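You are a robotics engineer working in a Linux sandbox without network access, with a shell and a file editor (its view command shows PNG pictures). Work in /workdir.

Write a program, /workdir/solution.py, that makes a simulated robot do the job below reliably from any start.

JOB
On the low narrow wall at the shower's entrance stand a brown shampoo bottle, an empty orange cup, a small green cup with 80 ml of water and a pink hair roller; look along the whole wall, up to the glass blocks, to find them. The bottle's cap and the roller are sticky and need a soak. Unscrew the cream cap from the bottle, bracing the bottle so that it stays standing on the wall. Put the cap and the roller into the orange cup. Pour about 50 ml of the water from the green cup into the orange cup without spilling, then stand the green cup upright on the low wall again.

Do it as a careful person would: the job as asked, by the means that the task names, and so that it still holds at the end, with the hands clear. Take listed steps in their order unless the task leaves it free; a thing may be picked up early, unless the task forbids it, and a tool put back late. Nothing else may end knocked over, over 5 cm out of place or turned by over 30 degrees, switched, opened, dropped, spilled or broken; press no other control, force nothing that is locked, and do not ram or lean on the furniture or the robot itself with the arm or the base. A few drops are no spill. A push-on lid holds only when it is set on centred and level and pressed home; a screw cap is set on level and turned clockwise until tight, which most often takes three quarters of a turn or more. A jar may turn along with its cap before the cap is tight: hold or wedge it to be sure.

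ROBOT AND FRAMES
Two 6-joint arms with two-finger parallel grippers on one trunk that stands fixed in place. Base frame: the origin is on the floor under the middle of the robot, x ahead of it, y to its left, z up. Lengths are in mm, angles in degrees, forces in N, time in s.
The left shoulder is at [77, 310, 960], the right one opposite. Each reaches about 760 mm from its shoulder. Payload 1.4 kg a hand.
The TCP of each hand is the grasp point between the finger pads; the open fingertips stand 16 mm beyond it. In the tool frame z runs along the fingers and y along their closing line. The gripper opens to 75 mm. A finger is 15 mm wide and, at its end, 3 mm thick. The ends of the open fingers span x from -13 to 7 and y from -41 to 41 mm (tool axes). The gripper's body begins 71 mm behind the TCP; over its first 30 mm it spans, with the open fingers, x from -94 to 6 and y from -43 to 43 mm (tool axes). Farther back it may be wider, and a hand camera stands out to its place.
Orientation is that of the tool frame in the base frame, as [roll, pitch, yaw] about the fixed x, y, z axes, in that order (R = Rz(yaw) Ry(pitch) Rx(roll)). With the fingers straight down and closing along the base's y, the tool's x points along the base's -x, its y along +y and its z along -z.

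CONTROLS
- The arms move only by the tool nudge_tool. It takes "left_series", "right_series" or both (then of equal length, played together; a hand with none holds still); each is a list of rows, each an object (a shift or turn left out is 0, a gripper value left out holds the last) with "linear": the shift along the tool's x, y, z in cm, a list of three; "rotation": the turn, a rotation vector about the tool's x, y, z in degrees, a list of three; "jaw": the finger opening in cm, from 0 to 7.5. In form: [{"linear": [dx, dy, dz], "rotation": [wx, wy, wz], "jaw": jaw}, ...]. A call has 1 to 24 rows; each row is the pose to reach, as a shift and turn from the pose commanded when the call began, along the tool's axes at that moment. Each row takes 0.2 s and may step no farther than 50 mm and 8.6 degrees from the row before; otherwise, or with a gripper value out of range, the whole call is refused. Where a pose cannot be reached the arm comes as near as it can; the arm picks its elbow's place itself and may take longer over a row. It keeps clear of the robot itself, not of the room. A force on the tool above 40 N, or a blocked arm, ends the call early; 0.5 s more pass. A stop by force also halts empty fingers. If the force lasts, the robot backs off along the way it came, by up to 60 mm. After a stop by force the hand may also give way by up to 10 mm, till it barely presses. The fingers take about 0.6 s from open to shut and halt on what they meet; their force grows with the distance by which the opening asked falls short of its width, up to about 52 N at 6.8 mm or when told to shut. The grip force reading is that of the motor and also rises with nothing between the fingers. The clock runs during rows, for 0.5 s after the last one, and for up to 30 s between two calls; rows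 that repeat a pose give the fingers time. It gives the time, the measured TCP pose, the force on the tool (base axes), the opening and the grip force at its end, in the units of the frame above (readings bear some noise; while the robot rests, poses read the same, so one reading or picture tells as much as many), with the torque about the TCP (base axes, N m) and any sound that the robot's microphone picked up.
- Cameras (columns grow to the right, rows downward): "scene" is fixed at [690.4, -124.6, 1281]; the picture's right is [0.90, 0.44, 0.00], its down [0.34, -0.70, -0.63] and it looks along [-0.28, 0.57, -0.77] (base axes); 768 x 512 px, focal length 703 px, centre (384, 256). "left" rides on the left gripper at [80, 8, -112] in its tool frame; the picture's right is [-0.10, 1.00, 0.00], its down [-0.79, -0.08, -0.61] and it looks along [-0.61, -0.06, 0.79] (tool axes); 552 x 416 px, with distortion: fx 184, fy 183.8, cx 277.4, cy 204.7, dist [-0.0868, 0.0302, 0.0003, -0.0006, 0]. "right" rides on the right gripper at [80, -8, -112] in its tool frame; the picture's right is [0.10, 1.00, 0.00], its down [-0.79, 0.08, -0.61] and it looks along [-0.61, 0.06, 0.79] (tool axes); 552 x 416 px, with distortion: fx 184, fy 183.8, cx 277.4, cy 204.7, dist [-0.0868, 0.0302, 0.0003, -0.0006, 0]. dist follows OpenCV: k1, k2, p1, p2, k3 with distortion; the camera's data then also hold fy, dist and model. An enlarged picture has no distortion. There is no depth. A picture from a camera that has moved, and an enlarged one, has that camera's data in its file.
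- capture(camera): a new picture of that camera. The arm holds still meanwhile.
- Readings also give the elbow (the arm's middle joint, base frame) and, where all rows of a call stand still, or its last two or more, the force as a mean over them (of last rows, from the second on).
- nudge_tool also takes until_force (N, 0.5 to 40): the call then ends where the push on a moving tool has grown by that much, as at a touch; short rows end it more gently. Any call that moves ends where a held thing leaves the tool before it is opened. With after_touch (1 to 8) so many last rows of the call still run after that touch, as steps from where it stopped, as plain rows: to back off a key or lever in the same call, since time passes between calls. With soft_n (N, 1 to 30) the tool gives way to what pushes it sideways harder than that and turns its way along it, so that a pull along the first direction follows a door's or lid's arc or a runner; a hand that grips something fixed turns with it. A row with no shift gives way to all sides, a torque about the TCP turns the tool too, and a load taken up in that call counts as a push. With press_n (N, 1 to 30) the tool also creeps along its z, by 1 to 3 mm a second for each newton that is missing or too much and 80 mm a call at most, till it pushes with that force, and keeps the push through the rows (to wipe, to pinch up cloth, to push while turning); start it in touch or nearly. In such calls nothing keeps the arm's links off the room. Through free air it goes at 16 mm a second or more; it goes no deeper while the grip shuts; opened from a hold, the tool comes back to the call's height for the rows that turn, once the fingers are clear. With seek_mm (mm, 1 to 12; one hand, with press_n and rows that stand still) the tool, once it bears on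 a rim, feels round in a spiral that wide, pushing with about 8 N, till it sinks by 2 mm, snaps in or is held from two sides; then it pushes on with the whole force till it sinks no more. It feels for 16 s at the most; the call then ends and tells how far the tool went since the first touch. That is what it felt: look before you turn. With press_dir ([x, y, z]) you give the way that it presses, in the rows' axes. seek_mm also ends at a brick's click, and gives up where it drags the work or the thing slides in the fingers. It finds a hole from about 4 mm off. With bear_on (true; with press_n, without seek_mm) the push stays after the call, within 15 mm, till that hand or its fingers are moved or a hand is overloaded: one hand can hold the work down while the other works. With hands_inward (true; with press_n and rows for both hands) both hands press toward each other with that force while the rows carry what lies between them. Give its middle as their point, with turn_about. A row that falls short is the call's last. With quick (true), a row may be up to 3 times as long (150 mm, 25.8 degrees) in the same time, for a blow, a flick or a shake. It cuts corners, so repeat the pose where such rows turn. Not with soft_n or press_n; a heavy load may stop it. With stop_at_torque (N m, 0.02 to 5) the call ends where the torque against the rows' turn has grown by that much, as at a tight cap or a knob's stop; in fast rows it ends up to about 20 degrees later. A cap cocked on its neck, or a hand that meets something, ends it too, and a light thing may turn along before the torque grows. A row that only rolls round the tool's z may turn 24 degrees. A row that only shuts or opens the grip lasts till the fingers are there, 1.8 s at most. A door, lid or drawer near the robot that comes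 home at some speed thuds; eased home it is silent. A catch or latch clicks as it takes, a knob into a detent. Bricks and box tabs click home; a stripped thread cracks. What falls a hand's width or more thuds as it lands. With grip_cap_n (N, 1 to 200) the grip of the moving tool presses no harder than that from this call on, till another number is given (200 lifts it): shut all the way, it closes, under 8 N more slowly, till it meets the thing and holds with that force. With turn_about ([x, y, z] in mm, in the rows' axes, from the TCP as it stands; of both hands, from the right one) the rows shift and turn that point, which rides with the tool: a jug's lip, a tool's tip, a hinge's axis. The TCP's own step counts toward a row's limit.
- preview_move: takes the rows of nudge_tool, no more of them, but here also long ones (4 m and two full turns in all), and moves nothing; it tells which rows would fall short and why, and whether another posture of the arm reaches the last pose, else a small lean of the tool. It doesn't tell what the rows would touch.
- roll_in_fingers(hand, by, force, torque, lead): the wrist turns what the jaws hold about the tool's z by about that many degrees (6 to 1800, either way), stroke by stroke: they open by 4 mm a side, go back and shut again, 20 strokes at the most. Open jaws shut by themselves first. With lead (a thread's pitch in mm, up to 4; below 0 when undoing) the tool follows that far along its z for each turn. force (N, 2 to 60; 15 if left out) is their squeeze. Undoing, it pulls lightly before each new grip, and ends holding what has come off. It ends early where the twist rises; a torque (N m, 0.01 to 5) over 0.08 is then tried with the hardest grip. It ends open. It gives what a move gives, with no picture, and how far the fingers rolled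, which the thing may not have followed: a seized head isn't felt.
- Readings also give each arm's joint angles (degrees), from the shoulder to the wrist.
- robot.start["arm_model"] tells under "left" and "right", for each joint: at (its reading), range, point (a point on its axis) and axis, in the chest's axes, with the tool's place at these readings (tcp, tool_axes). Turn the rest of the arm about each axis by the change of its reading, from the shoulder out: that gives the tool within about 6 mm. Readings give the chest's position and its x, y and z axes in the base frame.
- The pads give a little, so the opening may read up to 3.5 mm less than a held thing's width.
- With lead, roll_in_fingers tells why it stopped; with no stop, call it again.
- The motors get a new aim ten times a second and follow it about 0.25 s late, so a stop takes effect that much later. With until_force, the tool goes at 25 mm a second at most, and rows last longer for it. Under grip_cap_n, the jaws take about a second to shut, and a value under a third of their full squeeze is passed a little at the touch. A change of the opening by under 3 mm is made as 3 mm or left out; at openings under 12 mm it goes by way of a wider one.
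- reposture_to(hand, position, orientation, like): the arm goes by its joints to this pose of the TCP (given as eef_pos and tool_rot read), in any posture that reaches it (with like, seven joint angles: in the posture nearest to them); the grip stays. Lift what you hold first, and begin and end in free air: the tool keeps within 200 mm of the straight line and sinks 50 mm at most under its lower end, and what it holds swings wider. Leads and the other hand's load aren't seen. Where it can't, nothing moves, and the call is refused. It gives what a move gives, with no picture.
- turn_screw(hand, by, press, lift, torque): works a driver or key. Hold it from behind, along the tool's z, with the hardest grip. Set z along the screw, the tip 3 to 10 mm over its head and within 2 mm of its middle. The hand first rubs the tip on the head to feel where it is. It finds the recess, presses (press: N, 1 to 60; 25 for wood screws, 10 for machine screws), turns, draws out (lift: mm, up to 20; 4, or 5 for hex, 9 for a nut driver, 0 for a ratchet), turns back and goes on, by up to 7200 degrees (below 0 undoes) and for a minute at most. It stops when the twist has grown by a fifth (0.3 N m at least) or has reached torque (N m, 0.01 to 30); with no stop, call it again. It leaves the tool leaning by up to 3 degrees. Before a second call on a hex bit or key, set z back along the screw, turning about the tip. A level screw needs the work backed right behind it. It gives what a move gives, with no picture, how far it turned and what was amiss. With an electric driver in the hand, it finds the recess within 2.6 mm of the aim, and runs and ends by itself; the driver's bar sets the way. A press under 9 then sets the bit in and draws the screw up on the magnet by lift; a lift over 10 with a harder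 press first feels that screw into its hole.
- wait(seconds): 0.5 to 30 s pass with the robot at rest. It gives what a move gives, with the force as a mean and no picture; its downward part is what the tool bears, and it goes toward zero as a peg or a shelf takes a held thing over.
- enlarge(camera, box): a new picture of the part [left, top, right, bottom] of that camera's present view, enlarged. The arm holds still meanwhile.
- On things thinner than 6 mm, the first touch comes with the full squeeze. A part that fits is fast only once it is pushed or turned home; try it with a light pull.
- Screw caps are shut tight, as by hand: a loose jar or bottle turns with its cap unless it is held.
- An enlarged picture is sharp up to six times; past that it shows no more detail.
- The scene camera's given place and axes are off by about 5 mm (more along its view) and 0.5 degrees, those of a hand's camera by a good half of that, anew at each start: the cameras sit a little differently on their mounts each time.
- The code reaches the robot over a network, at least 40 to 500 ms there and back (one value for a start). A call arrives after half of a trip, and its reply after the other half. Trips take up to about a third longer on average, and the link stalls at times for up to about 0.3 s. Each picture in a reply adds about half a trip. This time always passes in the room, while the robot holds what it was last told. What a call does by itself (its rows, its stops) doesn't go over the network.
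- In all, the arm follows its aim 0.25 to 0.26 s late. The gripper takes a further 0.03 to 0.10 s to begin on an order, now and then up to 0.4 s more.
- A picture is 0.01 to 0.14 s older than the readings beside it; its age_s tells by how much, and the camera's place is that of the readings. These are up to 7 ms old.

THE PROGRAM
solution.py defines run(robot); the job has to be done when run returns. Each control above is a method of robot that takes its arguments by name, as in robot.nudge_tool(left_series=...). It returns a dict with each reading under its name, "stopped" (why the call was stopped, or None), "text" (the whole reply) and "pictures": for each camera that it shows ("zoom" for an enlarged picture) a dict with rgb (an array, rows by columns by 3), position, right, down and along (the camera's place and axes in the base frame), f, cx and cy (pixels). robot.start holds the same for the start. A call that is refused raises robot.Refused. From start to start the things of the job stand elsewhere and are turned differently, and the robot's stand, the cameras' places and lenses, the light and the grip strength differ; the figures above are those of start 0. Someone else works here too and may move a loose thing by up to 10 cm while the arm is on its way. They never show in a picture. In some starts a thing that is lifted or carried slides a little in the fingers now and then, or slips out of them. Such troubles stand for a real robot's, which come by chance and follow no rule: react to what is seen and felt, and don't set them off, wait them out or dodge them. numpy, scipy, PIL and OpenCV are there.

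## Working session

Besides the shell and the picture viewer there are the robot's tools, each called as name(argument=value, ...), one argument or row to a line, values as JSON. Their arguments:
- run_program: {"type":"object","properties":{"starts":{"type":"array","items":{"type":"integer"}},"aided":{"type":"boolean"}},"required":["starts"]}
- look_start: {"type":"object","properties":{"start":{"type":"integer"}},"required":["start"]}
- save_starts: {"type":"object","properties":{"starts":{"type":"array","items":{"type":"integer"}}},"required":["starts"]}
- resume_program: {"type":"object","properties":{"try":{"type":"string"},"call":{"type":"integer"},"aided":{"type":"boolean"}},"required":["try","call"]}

Start 0 reads:
t: 0.0
left_eef_pos: [303.2, 471.1, 830.6]
left_tool_rot: [179.8, -0.8, -179.7]
left_contact_force: [0.0, -0.8, -0.3]
left_ft_torque: [0.01, 0.03, -0.03]
left_opening: 75.0
left_grasp_force: 0.0
left_joint angles: [-30.5, 22.9, 0.0, 112.7, 45.1, 90.5, -30.2]
left_elbow: [166.0, 361.9, 1203.0]
right_eef_pos: [268.9, 40.1, 852.9]
right_tool_rot: [179.6, -0.2, -179.8]
right_contact_force: [0.5, -0.2, 0.0]
right_ft_torque: [-0.02, 0.01, 0.0]
right_opening: 75.0
right_grasp_force: 0.1
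right_joint angles: [53.2, 37.9, 0.0, 83.2, 58.6, 89.6, 53.0]
right_elbow: [169.0, -153.9, 1167.9]
chest position: [0.1, -0.0, 960.0]
chest axes: [[1.0, 0.0, 0.0], [0.0, 1.0, 0.0], [0.0, 0.0, 1.0]]
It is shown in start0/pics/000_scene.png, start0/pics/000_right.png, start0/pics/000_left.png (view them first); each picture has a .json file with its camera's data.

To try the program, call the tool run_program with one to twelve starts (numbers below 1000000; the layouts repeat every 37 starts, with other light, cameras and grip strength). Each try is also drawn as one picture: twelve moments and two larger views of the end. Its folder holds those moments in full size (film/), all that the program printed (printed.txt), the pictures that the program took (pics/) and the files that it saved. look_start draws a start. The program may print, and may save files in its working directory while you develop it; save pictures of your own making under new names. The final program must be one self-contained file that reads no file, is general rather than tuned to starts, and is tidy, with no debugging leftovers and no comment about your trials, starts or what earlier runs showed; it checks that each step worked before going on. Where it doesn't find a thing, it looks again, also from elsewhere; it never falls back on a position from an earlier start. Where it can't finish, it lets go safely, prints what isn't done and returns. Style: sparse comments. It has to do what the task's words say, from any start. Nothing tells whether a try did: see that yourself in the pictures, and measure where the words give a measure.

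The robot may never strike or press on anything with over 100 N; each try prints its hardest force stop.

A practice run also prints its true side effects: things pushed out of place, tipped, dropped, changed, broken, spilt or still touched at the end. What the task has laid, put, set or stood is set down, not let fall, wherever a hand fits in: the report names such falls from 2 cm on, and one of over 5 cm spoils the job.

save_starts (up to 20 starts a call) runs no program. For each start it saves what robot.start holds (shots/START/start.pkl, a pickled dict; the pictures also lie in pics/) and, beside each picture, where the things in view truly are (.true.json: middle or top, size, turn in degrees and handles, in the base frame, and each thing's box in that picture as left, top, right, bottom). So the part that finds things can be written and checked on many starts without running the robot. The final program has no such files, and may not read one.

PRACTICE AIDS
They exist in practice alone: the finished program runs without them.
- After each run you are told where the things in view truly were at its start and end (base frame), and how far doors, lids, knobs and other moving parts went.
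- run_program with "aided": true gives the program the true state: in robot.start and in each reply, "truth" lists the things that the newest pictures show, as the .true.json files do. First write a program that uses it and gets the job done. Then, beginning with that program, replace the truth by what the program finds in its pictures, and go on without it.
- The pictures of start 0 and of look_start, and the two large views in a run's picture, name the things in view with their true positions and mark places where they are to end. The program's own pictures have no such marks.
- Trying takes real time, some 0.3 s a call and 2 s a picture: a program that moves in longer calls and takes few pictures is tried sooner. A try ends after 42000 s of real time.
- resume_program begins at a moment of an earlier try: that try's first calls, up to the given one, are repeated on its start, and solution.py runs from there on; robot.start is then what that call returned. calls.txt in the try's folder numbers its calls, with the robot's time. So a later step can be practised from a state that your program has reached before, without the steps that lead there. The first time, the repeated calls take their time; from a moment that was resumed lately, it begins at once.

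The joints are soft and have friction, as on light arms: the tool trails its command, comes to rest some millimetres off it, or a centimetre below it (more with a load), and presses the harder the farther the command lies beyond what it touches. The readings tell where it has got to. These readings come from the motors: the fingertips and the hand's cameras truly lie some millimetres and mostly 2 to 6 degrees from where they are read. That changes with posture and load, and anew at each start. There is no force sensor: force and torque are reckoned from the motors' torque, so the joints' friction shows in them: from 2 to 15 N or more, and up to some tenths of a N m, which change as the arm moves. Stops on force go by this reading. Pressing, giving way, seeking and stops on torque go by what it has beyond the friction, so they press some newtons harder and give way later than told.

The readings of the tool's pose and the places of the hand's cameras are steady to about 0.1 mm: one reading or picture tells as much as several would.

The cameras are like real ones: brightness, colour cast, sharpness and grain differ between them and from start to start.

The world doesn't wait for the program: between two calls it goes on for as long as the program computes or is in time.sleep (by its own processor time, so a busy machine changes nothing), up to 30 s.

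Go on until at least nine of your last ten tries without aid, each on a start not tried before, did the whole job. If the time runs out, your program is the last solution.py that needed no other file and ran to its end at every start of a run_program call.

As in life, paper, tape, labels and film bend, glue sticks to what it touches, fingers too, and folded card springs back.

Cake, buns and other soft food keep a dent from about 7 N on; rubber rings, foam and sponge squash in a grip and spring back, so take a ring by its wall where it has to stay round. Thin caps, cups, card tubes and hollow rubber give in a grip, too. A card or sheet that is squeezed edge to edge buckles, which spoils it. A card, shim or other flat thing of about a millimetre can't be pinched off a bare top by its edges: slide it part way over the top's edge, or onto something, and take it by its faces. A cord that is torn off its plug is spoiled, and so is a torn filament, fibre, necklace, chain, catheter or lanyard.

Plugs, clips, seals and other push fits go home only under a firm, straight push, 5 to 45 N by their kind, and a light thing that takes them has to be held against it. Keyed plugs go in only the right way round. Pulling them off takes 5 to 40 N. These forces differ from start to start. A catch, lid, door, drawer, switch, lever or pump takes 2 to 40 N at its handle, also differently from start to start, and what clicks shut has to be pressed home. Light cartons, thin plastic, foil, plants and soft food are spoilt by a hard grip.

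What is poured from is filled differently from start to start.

```bash
cd /workdir && ls -laR . | head -50 && cat start0/pics/*.json && nproc && free -g && python3 -c "import cv2, scipy, numpy; print(cv2.__version__, scipy.__version__, numpy.__version__)"; python3 --version
```

```text
.:
total 16
drwxr-xr-x  4 agent agent 4096 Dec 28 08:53 .
drwxr-xr-x 22 root  root  4096 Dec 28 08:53 ..
drwxr-xr-x  2 agent agent 4096 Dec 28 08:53 pics
drwxr-xr-x  3 agent agent 4096 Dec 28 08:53 start0

./pics:
total 8
drwxr-xr-x 2 agent agent 4096 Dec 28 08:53 .
drwxr-xr-x 4 agent agent 4096 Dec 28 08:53 ..

./start0:
total 12
drwxr-xr-x 3 agent agent 4096 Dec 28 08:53 .
drwxr-xr-x 4 agent agent 4096 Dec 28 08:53 ..
drwxr-xr-x 2 agent agent 4096 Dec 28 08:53 pics

./start0/pics:
total 1196
drwxr-xr-x 2 agent agent   4096 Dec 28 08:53 .
drwxr-xr-x 3 agent agent   4096 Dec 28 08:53 ..
-rw-r--r-- 1 agent agent    274 Jan  1  1970 000_left.json
-rw-r--r-- 1 agent agent 338875 Jan  1  1970 000_left.png
-rw-r--r-- 1 agent agent    268 Jan  1  1970 000_right.json
-rw-r--r-- 1 agent agent 374859 Jan  1  1970 000_right.png
-rw-r--r-- 1 agent agent    195 Jan  1  1970 000_scene.json
-rw-r--r-- 1 agent agent 487195 Jan  1  1970 000_scene.png
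{"position": [224.6, 478.0, 943.0], "right": [0.0926, 0.9957, 0.001], "down": [0.7962, -0.0746, 0.6004], "along": [0.5979, -0.0548, -0.7998], "f": 184.0, "cx": 277.4, "cy": 204.7, "fy": 183.8, "dist": [-0.0868, 0.0302, 0.0003, -0.0006, 0], "model": "radial", "age_s": 0.039}{"position": [189.3, 31.4, 964.4], "right": [-0.0998, 0.995, 0.008], "down": [0.789, 0.0743, 0.61], "along": [0.6062, 0.0671, -0.7924], "f": 184.0, "cx": 277.4, "cy": 204.7, "fy": 183.8, "dist": [-0.0868, 0.0302, 0.0003, -0.0006, 0], "model": "radial", "age_s": 0.026}{"position": [690.4, -124.6, 1281.0], "right": [0.8989, 0.4381, 0.0], "down": [0.3391, -0.6958, -0.6332], "along": [-0.2774, 0.5692, -0.774], "f": 703.4, "cx": 384.0, "cy": 256.0, "age_s": 0.038}2
               total        used        free      shared  buff/cache   available
Mem:               3           0           3           0           0           3
Swap:              0           0           0
4.12.0 1.16.1 2.3.5
Python 3.13.15
```

View /workdir/start0/pics/000_scene.png

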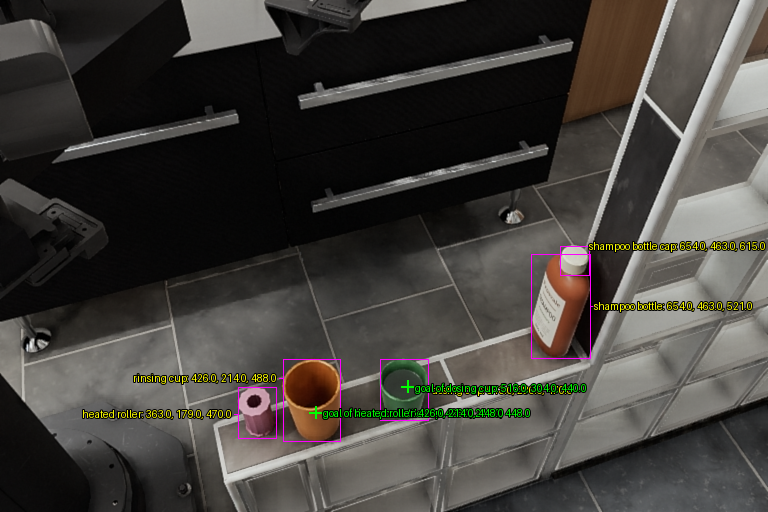

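View /workdir/start0/pics/000_right.png

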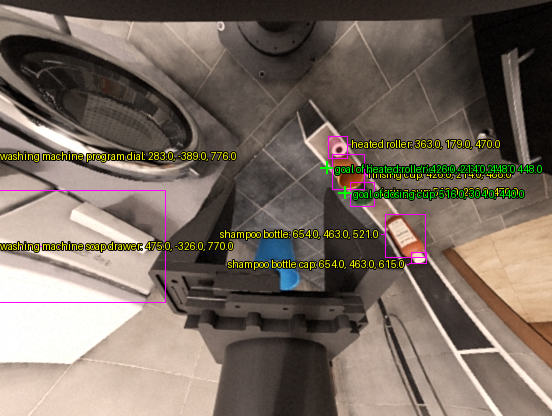

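View /workdir/start0/pics/000_left.png

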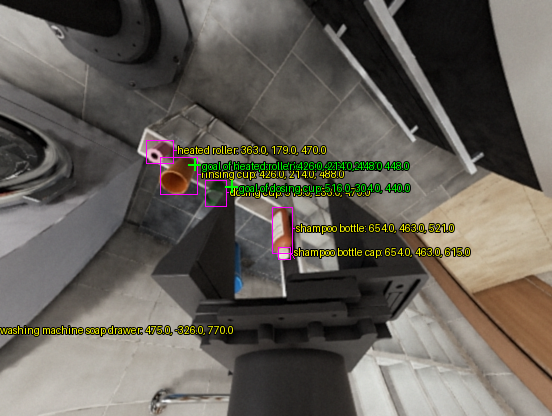

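save_starts(
  starts=[0,1,2,3,4,5,6,7,8,9,10,11,12,13,14,15,16,17,18,19],
)

```text
shots/0: start.pkl, pics/000_scene.true.json, pics/000_right.true.json, pics/000_left.true.json
shots/1: start.pkl, pics/000_scene.true.json, pics/000_right.true.json, pics/000_left.true.json
shots/2: start.pkl, pics/000_scene.true.json, pics/000_right.true.json, pics/000_left.true.json
shots/3: start.pkl, pics/000_scene.true.json, pics/000_right.true.json, pics/000_left.true.json
shots/4: start.pkl, pics/000_scene.true.json, pics/000_right.true.json, pics/000_left.true.json
shots/5: start.pkl, pics/000_scene.true.json, pics/000_right.true.json, pics/000_left.true.json
shots/6: start.pkl, pics/000_scene.true.json, pics/000_right.true.json, pics/000_left.true.json
shots/7: start.pkl, pics/000_scene.true.json, pics/000_right.true.json, pics/000_left.true.json
shots/8: start.pkl, pics/000_scene.true.json, pics/000_right.true.json, pics/000_left.true.json
shots/9: start.pkl, pics/000_scene.true.json, pics/000_right.true.json, pics/000_left.true.json
shots/10: start.pkl, pics/000_scene.true.json, pics/000_right.true.json, pics/000_left.true.json
shots/11: start.pkl, pics/000_scene.true.json, pics/000_right.true.json, pics/000_left.true.json
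shots/12: start.pkl, pics/000_scene.true.json, pics/000_right.true.json, pics/000_left.true.json
shots/13: start.pkl, pics/000_scene.true.json, pics/000_right.true.json, pics/000_left.true.json
shots/14: start.pkl, pics/000_scene.true.json, pics/000_right.true.json, pics/000_left.true.json
shots/15: start.pkl, pics/000_scene.true.json, pics/000_right.true.json, pics/000_left.true.json
shots/16: start.pkl, pics/000_scene.true.json, pics/000_right.true.json, pics/000_left.true.json
shots/17: start.pkl, pics/000_scene.true.json, pics/000_right.true.json, pics/000_left.true.json
shots/18: start.pkl, pics/000_scene.true.json, pics/000_right.true.json, pics/000_left.true.json
shots/19: start.pkl, pics/000_scene.true.json, pics/000_right.true.json, pics/000_left.true.json
```

```bash
cd /workdir && ls -R shots/0 && for f in shots/0/pics/*.true.json; do echo $f; cat $f; echo; done; python3 -c "
import pickle, numpy as np
s=pickle.load(open('shots/0/start.pkl','rb'))
for k,v in s.items():
    if k=='pictures':
        for c,p in v.items():
            print(c,{a:(b.shape if hasattr(b,'shape') and b.ndim>1 else b) for a,b in p.items()})
    else: print(k,repr(v))
"
```

```text
shots/0:
pics
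start.pkl

shots/0/pics:
000_left.json
000_left.png
000_left.true.json
000_right.json
000_right.png
000_right.true.json
000_scene.json
000_scene.png
000_scene.true.json
shots/0/pics/000_left.true.json
{"time_s": 0.0, "things": [{"name": "shampoo bottle", "centre": [654.0, 463.0, 521.0], "size": [68.0, 41.0, 162.0], "yaw": -44.0, "tilt": 0, "foot_top_z": [440.0, 602.0], "box": [272, 207, 292, 253]}, {"name": "shampoo bottle cap", "centre": [654.0, 463.0, 615.0], "size": [31.0, 31.0, 22.0], "yaw": -44.0, "tilt": 0, "foot_top_z": [604.0, 626.0], "box": [278, 247, 290, 259]}, {"name": "rinsing cup", "centre": [426.0, 214.0, 488.0], "size": [68.0, 66.0, 95.0], "yaw": -45.0, "tilt": 0, "foot_top_z": [440.0, 535.0], "box": [160, 157, 197, 194]}, {"name": "heated roller", "centre": [363.0, 179.0, 470.0], "size": [38.0, 36.0, 60.0], "yaw": 24.0, "tilt": 0, "foot_top_z": [440.0, 500.0], "box": [146, 140, 173, 163]}, {"name": "dosing cup", "centre": [513.0, 286.0, 470.0], "size": [60.0, 58.0, 60.0], "yaw": 142.0, "tilt": 0, "foot_top_z": [440.0, 500.0], "box": [205, 180, 226, 206]}, {"name": "shower ledge", "top": [516.0, 304.0, 440.0], "size": [72.0, 440.0], "yaw": -45.0}, {"name": "washing machine soap drawer", "centre": [475.0, -326.0, 770.0], "handles": [[404.0, -248.0, 751.0]], "moves": "slides", "axis": [-0.71, 0.71, 0.0], "now": 0.0, "shut_open": [0.0, 200.0], "box": [-218, 294, -85, 369]}, {"name": "washing machine program dial", "centre": [283.0, -389.0, 776.0], "handles": [[281.0, -387.0, 776.0]], "moves": "turns", "axis": [0.71, -0.71, 0.0], "pivot": [290.0, -396.0, 776.0], "now": -0.0, "shut_open": [0.0, 315.0]}]}
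shots/0/pics/000_right.true.json
{"time_s": 0.0, "things": [{"name": "shampoo bottle", "centre": [654.0, 463.0, 521.0], "size": [68.0, 41.0, 162.0], "yaw": -44.0, "tilt": 0, "foot_top_z": [440.0, 602.0], "box": [385, 214, 425, 257]}, {"name": "shampoo bottle cap", "centre": [654.0, 463.0, 615.0], "size": [31.0, 31.0, 22.0], "yaw": -44.0, "tilt": 0, "foot_top_z": [604.0, 626.0], "box": [411, 252, 426, 263]}, {"name": "rinsing cup", "centre": [426.0, 214.0, 488.0], "size": [68.0, 66.0, 95.0], "yaw": -45.0, "tilt": 0, "foot_top_z": [440.0, 535.0], "box": [332, 154, 364, 189]}, {"name": "heated roller", "centre": [363.0, 179.0, 470.0], "size": [38.0, 36.0, 60.0], "yaw": 24.0, "tilt": 0, "foot_top_z": [440.0, 500.0], "box": [328, 136, 347, 158]}, {"name": "dosing cup", "centre": [513.0, 286.0, 470.0], "size": [60.0, 58.0, 60.0], "yaw": 142.0, "tilt": 0, "foot_top_z": [440.0, 500.0], "box": [350, 182, 374, 206]}, {"name": "shower ledge", "top": [516.0, 304.0, 440.0], "size": [72.0, 440.0], "yaw": -45.0}, {"name": "washing machine soap drawer", "centre": [475.0, -326.0, 770.0], "handles": [[404.0, -248.0, 751.0]], "moves": "slides", "axis": [-0.71, 0.71, 0.0], "now": 0.0, "shut_open": [0.0, 200.0], "box": [-48, 190, 165, 302]}, {"name": "washing machine program dial", "centre": [283.0, -389.0, 776.0], "handles": [[281.0, -387.0, 776.0]], "moves": "turns", "axis": [0.71, -0.71, 0.0], "pivot": [290.0, -396.0, 776.0], "now": -0.0, "shut_open": [0.0, 315.0], "box": [-191, 128, -37, 186]}]}
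shots/0/pics/000_scene.true.json
{"time_s": 0.0, "things": [{"name": "shampoo bottle", "centre": [654.0, 463.0, 521.0], "size": [68.0, 41.0, 162.0], "yaw": -44.0, "tilt": 0, "foot_top_z": [440.0, 602.0], "box": [531, 254, 590, 358]}, {"name": "shampoo bottle cap", "centre": [654.0, 463.0, 615.0], "size": [31.0, 31.0, 22.0], "yaw": -44.0, "tilt": 0, "foot_top_z": [604.0, 626.0], "box": [560, 246, 589, 275]}, {"name": "rinsing cup", "centre": [426.0, 214.0, 488.0], "size": [68.0, 66.0, 95.0], "yaw": -45.0, "tilt": 0, "foot_top_z": [440.0, 535.0], "box": [283, 359, 340, 441]}, {"name": "heated roller", "centre": [363.0, 179.0, 470.0], "size": [38.0, 36.0, 60.0], "yaw": 24.0, "tilt": 0, "foot_top_z": [440.0, 500.0], "box": [238, 387, 276, 438]}, {"name": "dosing cup", "centre": [513.0, 286.0, 470.0], "size": [60.0, 58.0, 60.0], "yaw": 142.0, "tilt": 0, "foot_top_z": [440.0, 500.0], "box": [380, 359, 428, 420]}, {"name": "shower ledge", "top": [516.0, 304.0, 440.0], "size": [72.0, 440.0], "yaw": -45.0}, {"name": "washing machine soap drawer", "centre": [475.0, -326.0, 770.0], "handles": [[404.0, -248.0, 751.0]], "moves": "slides", "axis": [-0.71, 0.71, 0.0], "now": 0.0, "shut_open": [0.0, 200.0]}, {"name": "washing machine program dial", "centre": [283.0, -389.0, 776.0], "handles": [[281.0, -387.0, 776.0]], "moves": "turns", "axis": [0.71, -0.71, 0.0], "pivot": [290.0, -396.0, 776.0], "now": -0.0, "shut_open": [0.0, 315.0]}]}
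stopped None
text 't: 0.0\nleft_eef_pos: [303.2, 471.1, 830.6]\nleft_tool_rot: [179.8, -0.8, -179.7]\nleft_contact_force: [0.0, -0.8, -0.3]\nleft_ft_torque: [0.01, 0.03, -0.03]\nleft_opening: 75.0\nleft_grasp_force: 0.0\nleft_joint angles: [-30.5, 22.9, 0.0, 112.7, 45.1, 90.5, -30.2]\nleft_elbow: [166.0, 361.9, 1203.0]\nright_eef_pos: [268.9, 40.1, 852.9]\nright_tool_rot: [179.6, -0.2, -179.8]\nright_contact_force: [0.5, -0.2, 0.0]\nright_ft_torque: [-0.02, 0.01, 0.0]\nright_opening: 75.0\nright_grasp_force: 0.1\nright_joint angles: [53.2, 37.9, 0.0, 83.2, 58.6, 89.6, 53.0]\nright_elbow: [169.0, -153.9, 1167.9]\nchest position: [0.1, -0.0, 960.0]\nchest axes: [[1.0, 0.0, 0.0], [0.0, 1.0, 0.0], [0.0, 0.0, 1.0]]'
t 0.0
left_eef_pos [303.2, 471.1, 830.6]
left_tool_rot [179.8, -0.8, -179.7]
left_contact_force [0.0, -0.8, -0.3]
left_ft_torque [0.01, 0.03, -0.03]
left_opening 75.0
left_grasp_force 0.0
left_joint angles [-30.5, 22.9, 0.0, 112.7, 45.1, 90.5, -30.2]
left_elbow [166.0, 361.9, 1203.0]
right_eef_pos [268.9, 40.1, 852.9]
right_tool_rot [179.6, -0.2, -179.8]
right_contact_force [0.5, -0.2, 0.0]
right_ft_torque [-0.02, 0.01, 0.0]
right_opening 75.0
right_grasp_force 0.1
right_joint angles [53.2, 37.9, 0.0, 83.2, 58.6, 89.6, 53.0]
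right_elbow [169.0, -153.9, 1167.9]
chest position [0.1, -0.0, 960.0]
chest axes [[1.0, 0.0, 0.0], [0.0, 1.0, 0.0], [0.0, 0.0, 1.0]]
scene {'position': array([ 690.4, -124.6, 1281. ]), 'right': array([0.8989, 0.4381, 0.    ]), 'down': array([ 0.3391, -0.6958, -0.6332]), 'along': array([-0.2774,  0.5692, -0.774 ]), 'f': 703.4, 'cx': 384.0, 'cy': 256.0, 'age_s': 0.038, 'rgb': (512, 768, 3)}
right {'position': array([189.3,  31.4, 964.4]), 'right': array([-0.0998,  0.995 ,  0.008 ]), 'down': array([0.789 , 0.0743, 0.61  ]), 'along': array([ 0.6062,  0.0671, -0.7924]), 'f': 184.0, 'cx': 277.4, 'cy': 204.7, 'fy': 183.8, 'dist': array([-0.0868,  0.0302,  0.0003, -0.0006,  0.    ]), 'model': 'radial', 'age_s': 0.026, 'rgb': (416, 552, 3)}
left {'position': array([224.6, 478. , 943. ]), 'right': array([0.0926, 0.9957, 0.001 ]), 'down': array([ 0.7962, -0.0746,  0.6004]), 'along': array([ 0.5979, -0.0548, -0.7998]), 'f': 184.0, 'cx': 277.4, 'cy': 204.7, 'fy': 183.8, 'dist': array([-0.0868,  0.0302,  0.0003, -0.0006,  0.    ]), 'model': 'radial', 'age_s': 0.039, 'rgb': (416, 552, 3)}
arm_model {'left': {'at': [-30.55, 22.9, 0.0, 112.69, 45.06, 90.55, -30.22], 'range': [[-148.0, 173.0], [-88.0, 118.0], [0.0, 0.0], [2.0, 175.0], [-88.0, 88.0], [2.0, 178.0], [-118.0, 118.0]], 'point': [[60.0, 300.0, -40.9], [77.2, 310.1, 0.0], [77.2, 310.1, 0.0], [165.7, 362.4, 243.2], [350.3, 471.3, 110.2], [383.6, 491.0, 35.8], [349.0, 471.0, 0.9]], 'axis': [[0.0, 0.0, -1.0], [-0.5083, 0.8612, 0.0], [0.0, 0.0, 0.0], [-0.5083, 0.8612, 0.0], [-0.5083, 0.8612, 0.0], [0.8612, 0.5082, -0.0112], [0.0145, -0.0026, 0.9999]], 'slides': [False, False, False, False, False, False, False], 'tcp': [303.2, 471.1, -129.5], 'tool_axes': [[-0.9999, -0.0057, 0.0145], [-0.0056, 1.0, 0.0027], [-0.0145, 0.0026, -0.9999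]]}, 'right': {'at': [53.22, 37.92, 0.0, 83.23, 58.63, 89.55, 53.03], 'range': [[-148.0, 173.0], [-88.0, 118.0], [0.0, 0.0], [2.0, 175.0], [-88.0, 88.0], [2.0, 178.0], [-118.0, 118.0]], 'point': [[60.0, -300.0, -40.9], [72.0, -284.0, 0.0], [72.0, -284.0, 0.0], [169.1, -154.0, 208.3], [313.2, 38.8, 132.9], [337.1, 70.6, 59.1], [313.3, 39.2, 23.6]], 'axis': [[0.0, 0.0, 1.0], [-0.8009, 0.5988, 0.0], [0.0, 0.0, 0.0], [-0.8009, 0.5988, 0.0], [-0.8009, 0.5988, 0.0], [-0.5988, -0.8009, -0.0039], [-0.0039, 0.0078, -1.0]], 'slides': [False, False, False, False, False, False, False], 'tcp': [268.8, 40.1, -107.2], 'tool_axes': [[-1.0, -0.0033, 0.0038], [-0.0032, 1.0, 0.0078], [-0.0039, 0.0078, -1.0]]}}
```

save_starts(
  starts=[20,21,22,23,24,25,26,27,28,29,30,31,32,33,34,35,36,37,38,39],
)

```text
shots/20: start.pkl, pics/000_scene.true.json, pics/000_right.true.json, pics/000_left.true.json
shots/21: start.pkl, pics/000_scene.true.json, pics/000_right.true.json, pics/000_left.true.json
shots/22: start.pkl, pics/000_scene.true.json, pics/000_right.true.json, pics/000_left.true.json
shots/23: start.pkl, pics/000_scene.true.json, pics/000_right.true.json, pics/000_left.true.json
shots/24: start.pkl, pics/000_scene.true.json, pics/000_right.true.json, pics/000_left.true.json
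shots/25: start.pkl, pics/000_scene.true.json, pics/000_right.true.json, pics/000_left.true.json
shots/26: start.pkl, pics/000_scene.true.json, pics/000_right.true.json, pics/000_left.true.json
shots/27: start.pkl, pics/000_scene.true.json, pics/000_right.true.json, pics/000_left.true.json
shots/28: start.pkl, pics/000_scene.true.json, pics/000_right.true.json, pics/000_left.true.json
shots/29: start.pkl, pics/000_scene.true.json, pics/000_right.true.json, pics/000_left.true.json
shots/30: start.pkl, pics/000_scene.true.json, pics/000_right.true.json, pics/000_left.true.json
shots/31: start.pkl, pics/000_scene.true.json, pics/000_right.true.json, pics/000_left.true.json
shots/32: start.pkl, pics/000_scene.true.json, pics/000_right.true.json, pics/000_left.true.json
shots/33: start.pkl, pics/000_scene.true.json, pics/000_right.true.json, pics/000_left.true.json
shots/34: start.pkl, pics/000_scene.true.json, pics/000_right.true.json, pics/000_left.true.json
shots/35: start.pkl, pics/000_scene.true.json, pics/000_right.true.json, pics/000_left.true.json
shots/36: start.pkl, pics/000_scene.true.json, pics/000_right.true.json, pics/000_left.true.json
shots/37: start.pkl, pics/000_scene.true.json, pics/000_right.true.json, pics/000_left.true.json
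shots/38: start.pkl, pics/000_scene.true.json, pics/000_right.true.json, pics/000_left.true.json
shots/39: start.pkl, pics/000_scene.true.json, pics/000_right.true.json, pics/000_left.true.json
```

```bash
cd /workdir && cat > ana.py <<'E'
import json, pickle, glob, numpy as np
for i in range(40):
    s=pickle.load(open(f'shots/{i}/start.pkl','rb'))
    T={}
    for c in ['scene','left','right']:
        for t in json.load(open(f'shots/{i}/pics/000_{c}.true.json'))['things']:
            T.setdefault(t['name'],t)
    L=T['shower ledge']; y=np.radians(L['yaw']+90); u=np.array([np.cos(y),np.sin(y)]); v=np.array([-u[1],u[0]])
    o=np.array(L['top'][:2])
    out=f"{i:2d} L{L['top']} y{L['yaw']:.0f} "
    for n,k in [('shampoo bottle','B'),('rinsing cup','O'),('dosing cup','G'),('heated roller','R')]:
        if n in T:
            t=T[n]; d=np.array(t['centre'][:2])-o
            out+=f"{k}({d@u:4.0f},{d@v:3.0f}) {[int(x) for x in t['size']]} "
            if k=='B': out+=f"y{t['yaw']-L['yaw']:.0f} "
    print(out, [int(x) for x in T['shampoo bottle cap']['size']])
for i in range(40):
    s=pickle.load(open(f'shots/{i}/start.pkl','rb'))
    print(i,s['left_eef_pos'],s['right_eef_pos'],s['pictures']['scene']['position'],s['pictures']['scene']['along'],s['pictures']['scene']['f'],s['pictures']['left']['f'],s['chest position'])
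E
python3 ana.py
```

```text
 0 L[516.0, 304.0, 440.0] y-45 B( 210, 15) [68, 41, 162] y1 O(-127, -0) [68, 66, 95] G( -15,-11) [60, 58, 60] R(-197, 20) [38, 36, 60]  [31, 31, 22]
 1 L[350.0, 180.0, 440.0] y0 B(  86, -1) [68, 41, 162] y-117 O(-104,  2) [68, 66, 95] G( -12, -0) [60, 58, 60] R(-194, -4) [38, 36, 60]  [31, 31, 22]
 2 L[350.0, 230.0, 440.0] y0 B( 195, -6) [68, 41, 162] y128 O( -83, -3) [68, 66, 95] G(  28, -9) [60, 58, 60] R(-181,  7) [38, 36, 60]  [31, 31, 22]
 3 L[350.0, 230.0, 440.0] y0 B( 191,  5) [68, 41, 162] y70 O(-142,  4) [68, 66, 95] G(  11, 16) [60, 58, 60] R(-221, -0) [38, 36, 60]  [31, 31, 22]
 4 L[350.0, 130.0, 440.0] y0 B( 121,-10) [68, 41, 162] y162 O( -40, -7) [68, 66, 95] G(  46,  0) [60, 58, 60] R(-136,-21) [38, 36, 60]  [31, 31, 22]
 5 L[350.0, 130.0, 440.0] y0 B( 176,  8) [68, 41, 162] y-111 O( -30,-10) [68, 66, 95] G(  85,-12) [60, 58, 60] R(-187, 15) [38, 36, 60]  [31, 31, 22]
 6 L[350.0, 180.0, 440.0] y0 B( 171,-10) [68, 41, 162] y-68 O( -11,-14) [68, 66, 95] G(  76,  0) [60, 58, 60] R(-161, 12) [38, 36, 60]  [31, 31, 22]
 7 L[350.0, 130.0, 440.0] y0 B( 161,  5) [68, 41, 162] y-159 O( -13, 15) [68, 66, 95] G(  71,-12) [60, 58, 60] R(-228, 21) [38, 36, 60]  [31, 31, 22]
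 8 L[350.0, 180.0, 440.0] y0 B( 157, -1) [68, 41, 162] y143 O( -23,  6) [68, 66, 95] G(  65,  0) [60, 58, 60] R(-118, -1) [38, 36, 60]  [31, 31, 22]
 9 L[350.0, 180.0, 440.0] y0 B( 207, 11) [68, 41, 162] y-109 O( -34, -0) [68, 66, 95] G(  52,  5) [60, 58, 60] R(-126,-16) [38, 36, 60]  [31, 31, 22]
10 L[350.0, 180.0, 440.0] y0 B( 162, -3) [68, 41, 162] y92 O( -61,  1) [68, 66, 95] G(  56, -2) [60, 58, 60] R(-228, -6) [38, 36, 60]  [31, 31, 22]
11 L[350.0, 180.0, 440.0] y0 B( 195,  7) [68, 41, 162] y110 O( -29,  2) [68, 66, 95] G(  58, 11) [60, 58, 60] R(-132,-20) [38, 36, 60]  [31, 31, 22]
12 L[350.0, 180.0, 440.0] y0 B( 154,  4) [68, 41, 162] y3 O( -47, -0) [68, 66, 95] G(  78,-12) [60, 58, 60] R(-125,-15) [38, 36, 60]  [31, 31, 22]
13 L[300.0, 180.0, 440.0] y0 B( 109, 11) [68, 41, 162] y-109 O(-127, -0) [68, 66, 95] G(  12, -4) [60, 58, 60] R(-217,  3) [38, 36, 60]  [31, 31, 22]
14 L[350.0, 230.0, 440.0] y0 B( 168,-19) [68, 41, 162] y-87 O(-130, -4) [68, 66, 95] G( -34,  5) [60, 58, 60] R(-204, -2) [38, 36, 60]  [31, 31, 22]
15 L[350.0, 180.0, 440.0] y0 B( 121,  3) [68, 41, 162] y111 O( -52,  5) [68, 66, 95] G(  40,  0) [60, 58, 60] R(-148, -4) [38, 36, 60]  [31, 31, 22]
16 L[410.0, -84.0, 440.0] y-45 B( 188, -1) [68, 41, 162] y-57 O( -68,  1) [68, 66, 95] G(  88,-13) [60, 58, 60] R(-146,-16) [38, 36, 60]  [31, 31, 22]
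17 L[516.0, 304.0, 440.0] y-45 B( 177, 19) [68, 41, 162] y-102 O( -61, -7) [68, 66, 95] G(  47,-15) [60, 58, 60] R(-190, -8) [38, 36, 60]  [31, 31, 22]
18 L[374.0, -120.0, 440.0] y-45 B( 158, 10) [68, 41, 162] y-82 O( -69,  6) [68, 66, 95] G(  42,-11) [60, 58, 60] R(-158, 15) [38, 36, 60]  [31, 31, 22]
19 L[350.0, 180.0, 440.0] y0 B( 166, 11) [68, 41, 162] y-169 O( -88,  7) [68, 66, 95] G(  41, 11) [60, 58, 60] R(-217,-14) [38, 36, 60]  [31, 31, 22]
20 L[374.0, -120.0, 440.0] y-45 B( 205,-23) [68, 41, 162] y98 O( -30,  2) [68, 66, 95] G(  95, -9) [60, 58, 60] R(-174, 11) [38, 36, 60]  [31, 31, 22]
21 L[350.0, 130.0, 440.0] y0 B( 152,  5) [68, 41, 162] y-122 O( -46, -0) [68, 66, 95] G(  50, -5) [60, 58, 60] R(-118,-15) [38, 36, 60]  [31, 31, 22]
22 L[350.0, 180.0, 440.0] y0 B( 180,  7) [68, 41, 162] y-119 O( -54, -0) [68, 66, 95] G(  86, 11) [60, 58, 60] R(-180,  2) [38, 36, 60]  [31, 31, 22]
23 L[350.0, 180.0, 440.0] y0 B(  76, 20) [68, 41, 162] y86 O(-131,  5) [68, 66, 95] G( -29,  9) [60, 58, 60] R(-222, 26) [38, 36, 60]  [31, 31, 22]
24 L[350.0, 180.0, 440.0] y0 B( 185,  6) [68, 41, 162] y108 O( -49, -0) [68, 66, 95] G(  71, -2) [60, 58, 60] R(-118,-11) [38, 36, 60]  [31, 31, 22]
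25 L[350.0, 230.0, 440.0] y0 B( 165,  7) [68, 41, 162] y92 O( -91,  1) [68, 66, 95] G(  23,-14) [60, 58, 60] R(-181, 21) [38, 36, 60]  [31, 31, 22]
26 L[374.0, -120.0, 440.0] y-45 B( 151,  8) [68, 41, 162] y72 O( -30,  8) [68, 66, 95] G(  70, -1) [60, 58, 60] R(-132,-16) [38, 36, 60]  [31, 31, 22]
27 L[350.0, 180.0, 440.0] y0 B( 131, 11) [68, 41, 162] y141 O( -79,  4) [68, 66, 95] G(  15,  7) [60, 58, 60] R(-223,-18) [38, 36, 60]  [31, 31, 22]
28 L[350.0, 180.0, 440.0] y0 B( 146, 16) [68, 41, 162] y-81 O(-159,  5) [68, 66, 95] G( -17, -9) [60, 58, 60] R(-236, -0) [38, 36, 60]  [31, 31, 22]
29 L[350.0, 80.0, 440.0] y0 B( 126,-13) [68, 41, 162] y-105 O(-114,  4) [68, 66, 95] G( -17, 17) [60, 58, 60] R(-194,-10) [38, 36, 60]  [31, 31, 22]
30 L[350.0, 230.0, 440.0] y0 B( 152, -2) [68, 41, 162] y28 O( -91, -0) [68, 66, 95] G(  51, -3) [60, 58, 60] R(-186, 20) [38, 36, 60]  [31, 31, 22]
31 L[350.0, 180.0, 440.0] y0 B( 176,-16) [68, 41, 162] y82 O( -38, -5) [68, 66, 95] G(  66, 15) [60, 58, 60] R(-211,-18) [38, 36, 60]  [31, 31, 22]
32 L[350.0, 180.0, 440.0] y0 B( 116, 12) [68, 41, 162] y11 O(-109, -0) [68, 66, 95] G( -21,  2) [60, 58, 60] R(-200, -5) [38, 36, 60]  [31, 31, 22]
33 L[410.0, -84.0, 440.0] y-45 B( 210, 18) [68, 41, 162] y-89 O(   4,  9) [68, 66, 95] G( 115,-16) [60, 58, 60] R(-111,-15) [38, 36, 60]  [31, 31, 22]
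34 L[350.0, 80.0, 440.0] y0 B( 209, -9) [68, 41, 162] y21 O( -83, -9) [68, 66, 95] G(  26, 11) [60, 58, 60] R(-156, -5) [38, 36, 60]  [31, 31, 22]
35 L[350.0, 80.0, 440.0] y0 B( 189, -8) [68, 41, 162] y168 O( -45, 10) [68, 66, 95] G(  80, -7) [60, 58, 60] R(-193, 21) [38, 36, 60]  [31, 31, 22]
36 L[350.0, 230.0, 440.0] y0 B( 181,  9) [68, 41, 162] y-137 O( -38,  3) [68, 66, 95] G(  98,  8) [60, 58, 60] R(-108, -6) [38, 36, 60]  [31, 31, 22]
37 L[516.0, 304.0, 440.0] y-45 B( 210, 15) [68, 41, 162] y1 O(-127, -0) [68, 66, 95] G( -15,-11) [60, 58, 60] R(-197, 20) [38, 36, 60]  [31, 31, 22]
38 L[350.0, 180.0, 440.0] y0 B(  86, -1) [68, 41, 162] y-117 O(-104,  2) [68, 66, 95] G( -12, -0) [60, 58, 60] R(-194, -4) [38, 36, 60]  [31, 31, 22]
39 L[350.0, 230.0, 440.0] y0 B( 195, -6) [68, 41, 162] y128 O( -83, -3) [68, 66, 95] G(  28, -9) [60, 58, 60] R(-181,  7) [38, 36, 60]  [31, 31, 22]
0 [303.2, 471.1, 830.6] [268.9, 40.1, 852.9] [ 690.4 -124.6 1281. ] [-0.2774  0.5692 -0.774 ] 703.4 184.0 [0.1, -0.0, 960.0]
1 [259.4, 329.6, 805.4] [273.1, 18.1, 843.9] [ 809.6   81.2 1192.9] [-0.676  0.137 -0.724] 703.4 184.0 [0.0, 0.0, 959.9]
2 [334.0, 395.3, 771.6] [272.6, 12.1, 856.4] [ 429.3 -214.9 1259.7] [-0.2231  0.4631 -0.8578] 703.4 184.0 [0.1, -0.1, 960.1]
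3 [387.8, 405.3, 790.7] [268.8, 48.6, 864.7] [1093.6  -37.5 1400.4] [-0.726   0.2006 -0.6578] 703.4 184.0 [-0.0, -0.0, 960.0]
4 [272.8, 284.7, 833.9] [330.9, -27.7, 823.0] [ 796.   -93.3 1169.9] [-0.6423  0.3041 -0.7035] 703.4 184.0 [0.2, 0.1, 960.1]
5 [269.5, 287.3, 855.1] [271.1, 13.5, 828.6] [ 787.9   12.8 1211.2] [-0.6439  0.1799 -0.7436] 703.4 184.0 [-0.1, 0.1, 960.1]
6 [186.2, 624.5, 798.7] [273.4, 9.7, 836.4] [ 918.8  524.  1130.7] [-0.7088 -0.3923 -0.5863] 682.1 184.0 [0.1, -0.1, 960.1]
7 [169.2, 526.4, 816.4] [269.5, 31.8, 871.6] [ 665.  -605.4 1389.4] [-0.3336  0.6493 -0.6835] 703.4 184.0 [0.1, 0.1, 960.0]
8 [234.7, 318.5, 855.7] [269.3, 45.6, 839.1] [ 864.1  177.6 1143.8] [-0.7657  0.0145 -0.6431] 703.4 184.0 [0.1, 0.0, 960.0]
9 [235.8, 316.8, 863.9] [330.8, 15.6, 793.8] [1145.7  241.5 1336.7] [-0.7791 -0.0314 -0.6261] 703.4 184.0 [0.0, 0.1, 959.9]
10 [325.9, 353.0, 860.6] [268.1, 45.7, 833.9] [ 777.3   59.  1237.2] [-0.6445  0.1606 -0.7475] 703.4 184.0 [0.0, 0.1, 959.9]
11 [187.3, 629.7, 803.4] [332.6, 17.7, 796.1] [ 856.5  697.1 1094.3] [-0.6238 -0.5629 -0.5422] 665.5 184.0 [0.1, -0.3, 959.7]
12 [226.9, 321.1, 837.4] [268.0, 48.4, 865.7] [ 710.7   78.6 1279.8] [-0.5396  0.152  -0.8281] 703.4 184.0 [-0.1, -0.1, 959.9]
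13 [228.4, 323.5, 844.4] [272.1, 18.0, 858.5] [ 648.1  -33.3 1273.6] [-0.5007  0.2666 -0.8236] 703.4 184.0 [0.0, 0.1, 959.7]
14 [275.6, 344.5, 860.4] [333.5, 3.6, 781.5] [ 909.   387.7 1074.6] [-0.7971 -0.205  -0.5679] 646.9 184.0 [-0.0, 0.2, 960.0]
15 [234.4, 315.5, 872.8] [269.3, 37.6, 834.1] [1087.3 -103.9 1370.7] [-0.7007  0.2637 -0.6629] 703.4 184.0 [0.0, -0.0, 960.0]
16 [381.6, 108.2, 800.5] [446.1, -270.1, 782.3] [1084.8 -419.8 1473.1] [-0.6039  0.3258 -0.7274] 703.4 184.0 [0.1, -0.1, 960.1]
17 [389.7, 405.6, 808.9] [269.8, 30.4, 779.5] [ -50.3  744.  1143.9] [ 0.5913 -0.58   -0.5603] 703.4 184.0 [0.1, 0.1, 960.1]
18 [372.5, 453.4, 817.7] [394.5, -294.1, 780.1] [ 156.4  735.1 1172.4] [ 0.2521 -0.8053 -0.5366] 703.4 184.0 [0.1, 0.0, 960.1]
19 [220.2, 327.2, 792.1] [272.3, 29.2, 776.6] [ 514.2 -318.2 1212.2] [-0.3209  0.5938 -0.7379] 588.8 184.0 [0.0, 0.0, 960.0]
20 [367.6, 469.3, 859.7] [425.9, -296.2, 856.9] [1063.4 -177.2 1199.7] [-0.7666  0.0532 -0.6399] 703.4 184.0 [0.0, 0.0, 960.0]
21 [265.4, 288.8, 772.8] [273.6, 2.4, 862.4] [ 767.9  371.9 1188.2] [-0.5977 -0.2897 -0.7476] 702.7 184.0 [0.1, 0.0, 959.8]
22 [271.6, 287.2, 783.8] [266.2, 53.3, 847.1] [ 932.6  175.8 1039.8] [-0.8516  0.0317 -0.5232] 703.4 184.0 [0.1, -0.0, 959.9]
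23 [260.0, 293.1, 862.6] [272.1, 2.4, 857.8] [1124.4  -45.5 1347.9] [-0.7616  0.2027 -0.6156] 703.4 184.0 [0.1, -0.0, 960.2]
24 [232.0, 316.5, 845.0] [272.5, 16.0, 846.4] [ 887.9  446.6 1027.4] [-0.7806 -0.3267 -0.5328] 616.2 184.0 [-0.0, -0.1, 960.1]
25 [220.2, 330.0, 847.3] [332.4, -0.2, 789.8] [ 783.7   81.1 1222.4] [-0.6532  0.2154 -0.7259] 703.4 184.0 [-0.1, 0.0, 959.9]
26 [323.5, 89.7, 781.4] [359.2, -288.5, 823.9] [ 631.7 -618.1 1111.4] [-0.376   0.7083 -0.5974] 703.4 184.0 [0.0, 0.1, 960.1]
27 [247.9, 306.3, 795.0] [272.7, 4.7, 854.1] [ 866.8  204.9 1150.4] [-0.7488 -0.0548 -0.6605] 703.4 184.0 [-0.1, -0.0, 960.2]
28 [278.8, 281.6, 773.2] [271.2, 14.5, 828.2] [ 876.4  345.3 1110.9] [-0.7384 -0.2392 -0.6305] 670.4 184.0 [-0.1, 0.1, 960.0]
29 [341.7, 252.1, 850.1] [328.2, -62.3, 871.8] [ 888.1  -49.7 1082.5] [-0.7907  0.1819 -0.5846] 703.4 184.0 [0.0, -0.1, 959.7]
30 [311.2, 370.2, 836.0] [331.6, 14.2, 810.6] [ 873.6  -86.1 1037.7] [-0.7557  0.3942 -0.523 ] 703.1 184.0 [-0.1, -0.2, 960.0]
31 [234.5, 316.4, 868.2] [270.4, 31.3, 777.7] [1133.2  -32.6 1346.4] [-0.7616  0.2015 -0.6159] 703.4 184.0 [-0.1, -0.1, 960.1]
32 [293.9, 351.3, 839.2] [334.0, 2.1, 792.6] [   50.3 -1096.5  1476.3] [ 0.1896  0.8108 -0.5538] 703.4 184.0 [0.1, 0.1, 960.1]
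33 [340.0, 513.0, 847.6] [421.1, -235.9, 863.9] [ 107.6  760.  1229.1] [ 0.3346 -0.7501 -0.5705] 703.4 184.0 [-0.0, -0.1, 960.1]
34 [306.8, 247.0, 850.0] [331.5, 4.3, 780.2] [ 832.6 -676.4 1234.8] [-0.4835  0.68   -0.5512] 703.4 184.0 [0.0, -0.1, 960.0]
35 [141.1, 633.4, 838.4] [333.5, -6.8, 815.0] [ 659.8 -165.9 1330.6] [-0.4266  0.3217 -0.8453] 703.4 184.0 [-0.1, 0.0, 960.1]
36 [289.5, 405.7, 806.3] [269.6, 34.9, 781.3] [ 551.8 -299.5 1141.9] [-0.3789  0.6073 -0.6983] 684.5 184.0 [-0.2, -0.1, 960.0]
37 [342.2, 367.0, 798.9] [268.5, 47.3, 842.4] [ 282.1 -314.5 1177.5] [ 0.1398  0.7662 -0.6272] 650.7 184.0 [-0.1, -0.0, 959.9]
38 [282.2, 333.4, 768.0] [273.4, 16.1, 872.7] [1092.8  -56.6 1376.1] [-0.7131  0.2117 -0.6683] 703.4 184.0 [0.0, -0.1, 960.0]
39 [186.3, 629.7, 805.5] [271.6, 25.3, 872.8] [ 622.8 -221.1 1169.7] [-0.4844  0.53   -0.696 ] 617.3 184.0 [0.1, -0.1, 960.2]
```

```bash
cd /workdir && cat > mont.py <<'E'
import pickle, numpy as np, cv2, sys
def mont(ims, cols, out, labels=None):
    h=max(i.shape[0] for i in ims); w=max(i.shape[1] for i in ims)
    rows=(len(ims)+cols-1)//cols
    M=np.zeros((rows*h,cols*w,3),np.uint8)
    for k,im in enumerate(ims):
        im=np.ascontiguousarray(im).copy()
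        if labels: cv2.putText(im,str(labels[k]),(5,22),0,0.7,(0,255,255),2)
        M[k//cols*h:k//cols*h+im.shape[0],k%cols*w:k%cols*w+im.shape[1]]=im
    cv2.imwrite(out,M)
if __name__=='__main__':
    for b in range(0,40,20):
        ims=[cv2.resize(pickle.load(open(f'shots/{i}/start.pkl','rb'))['pictures']['scene']['rgb'][:,:,::-1],(480,320),interpolation=cv2.INTER_AREA) for i in range(b,b+20)]
        mont(ims,4,f'/tmp/m{b}.png',list(range(b,b+20)))
E
python3 mont.py
```

```text
(no output)
```

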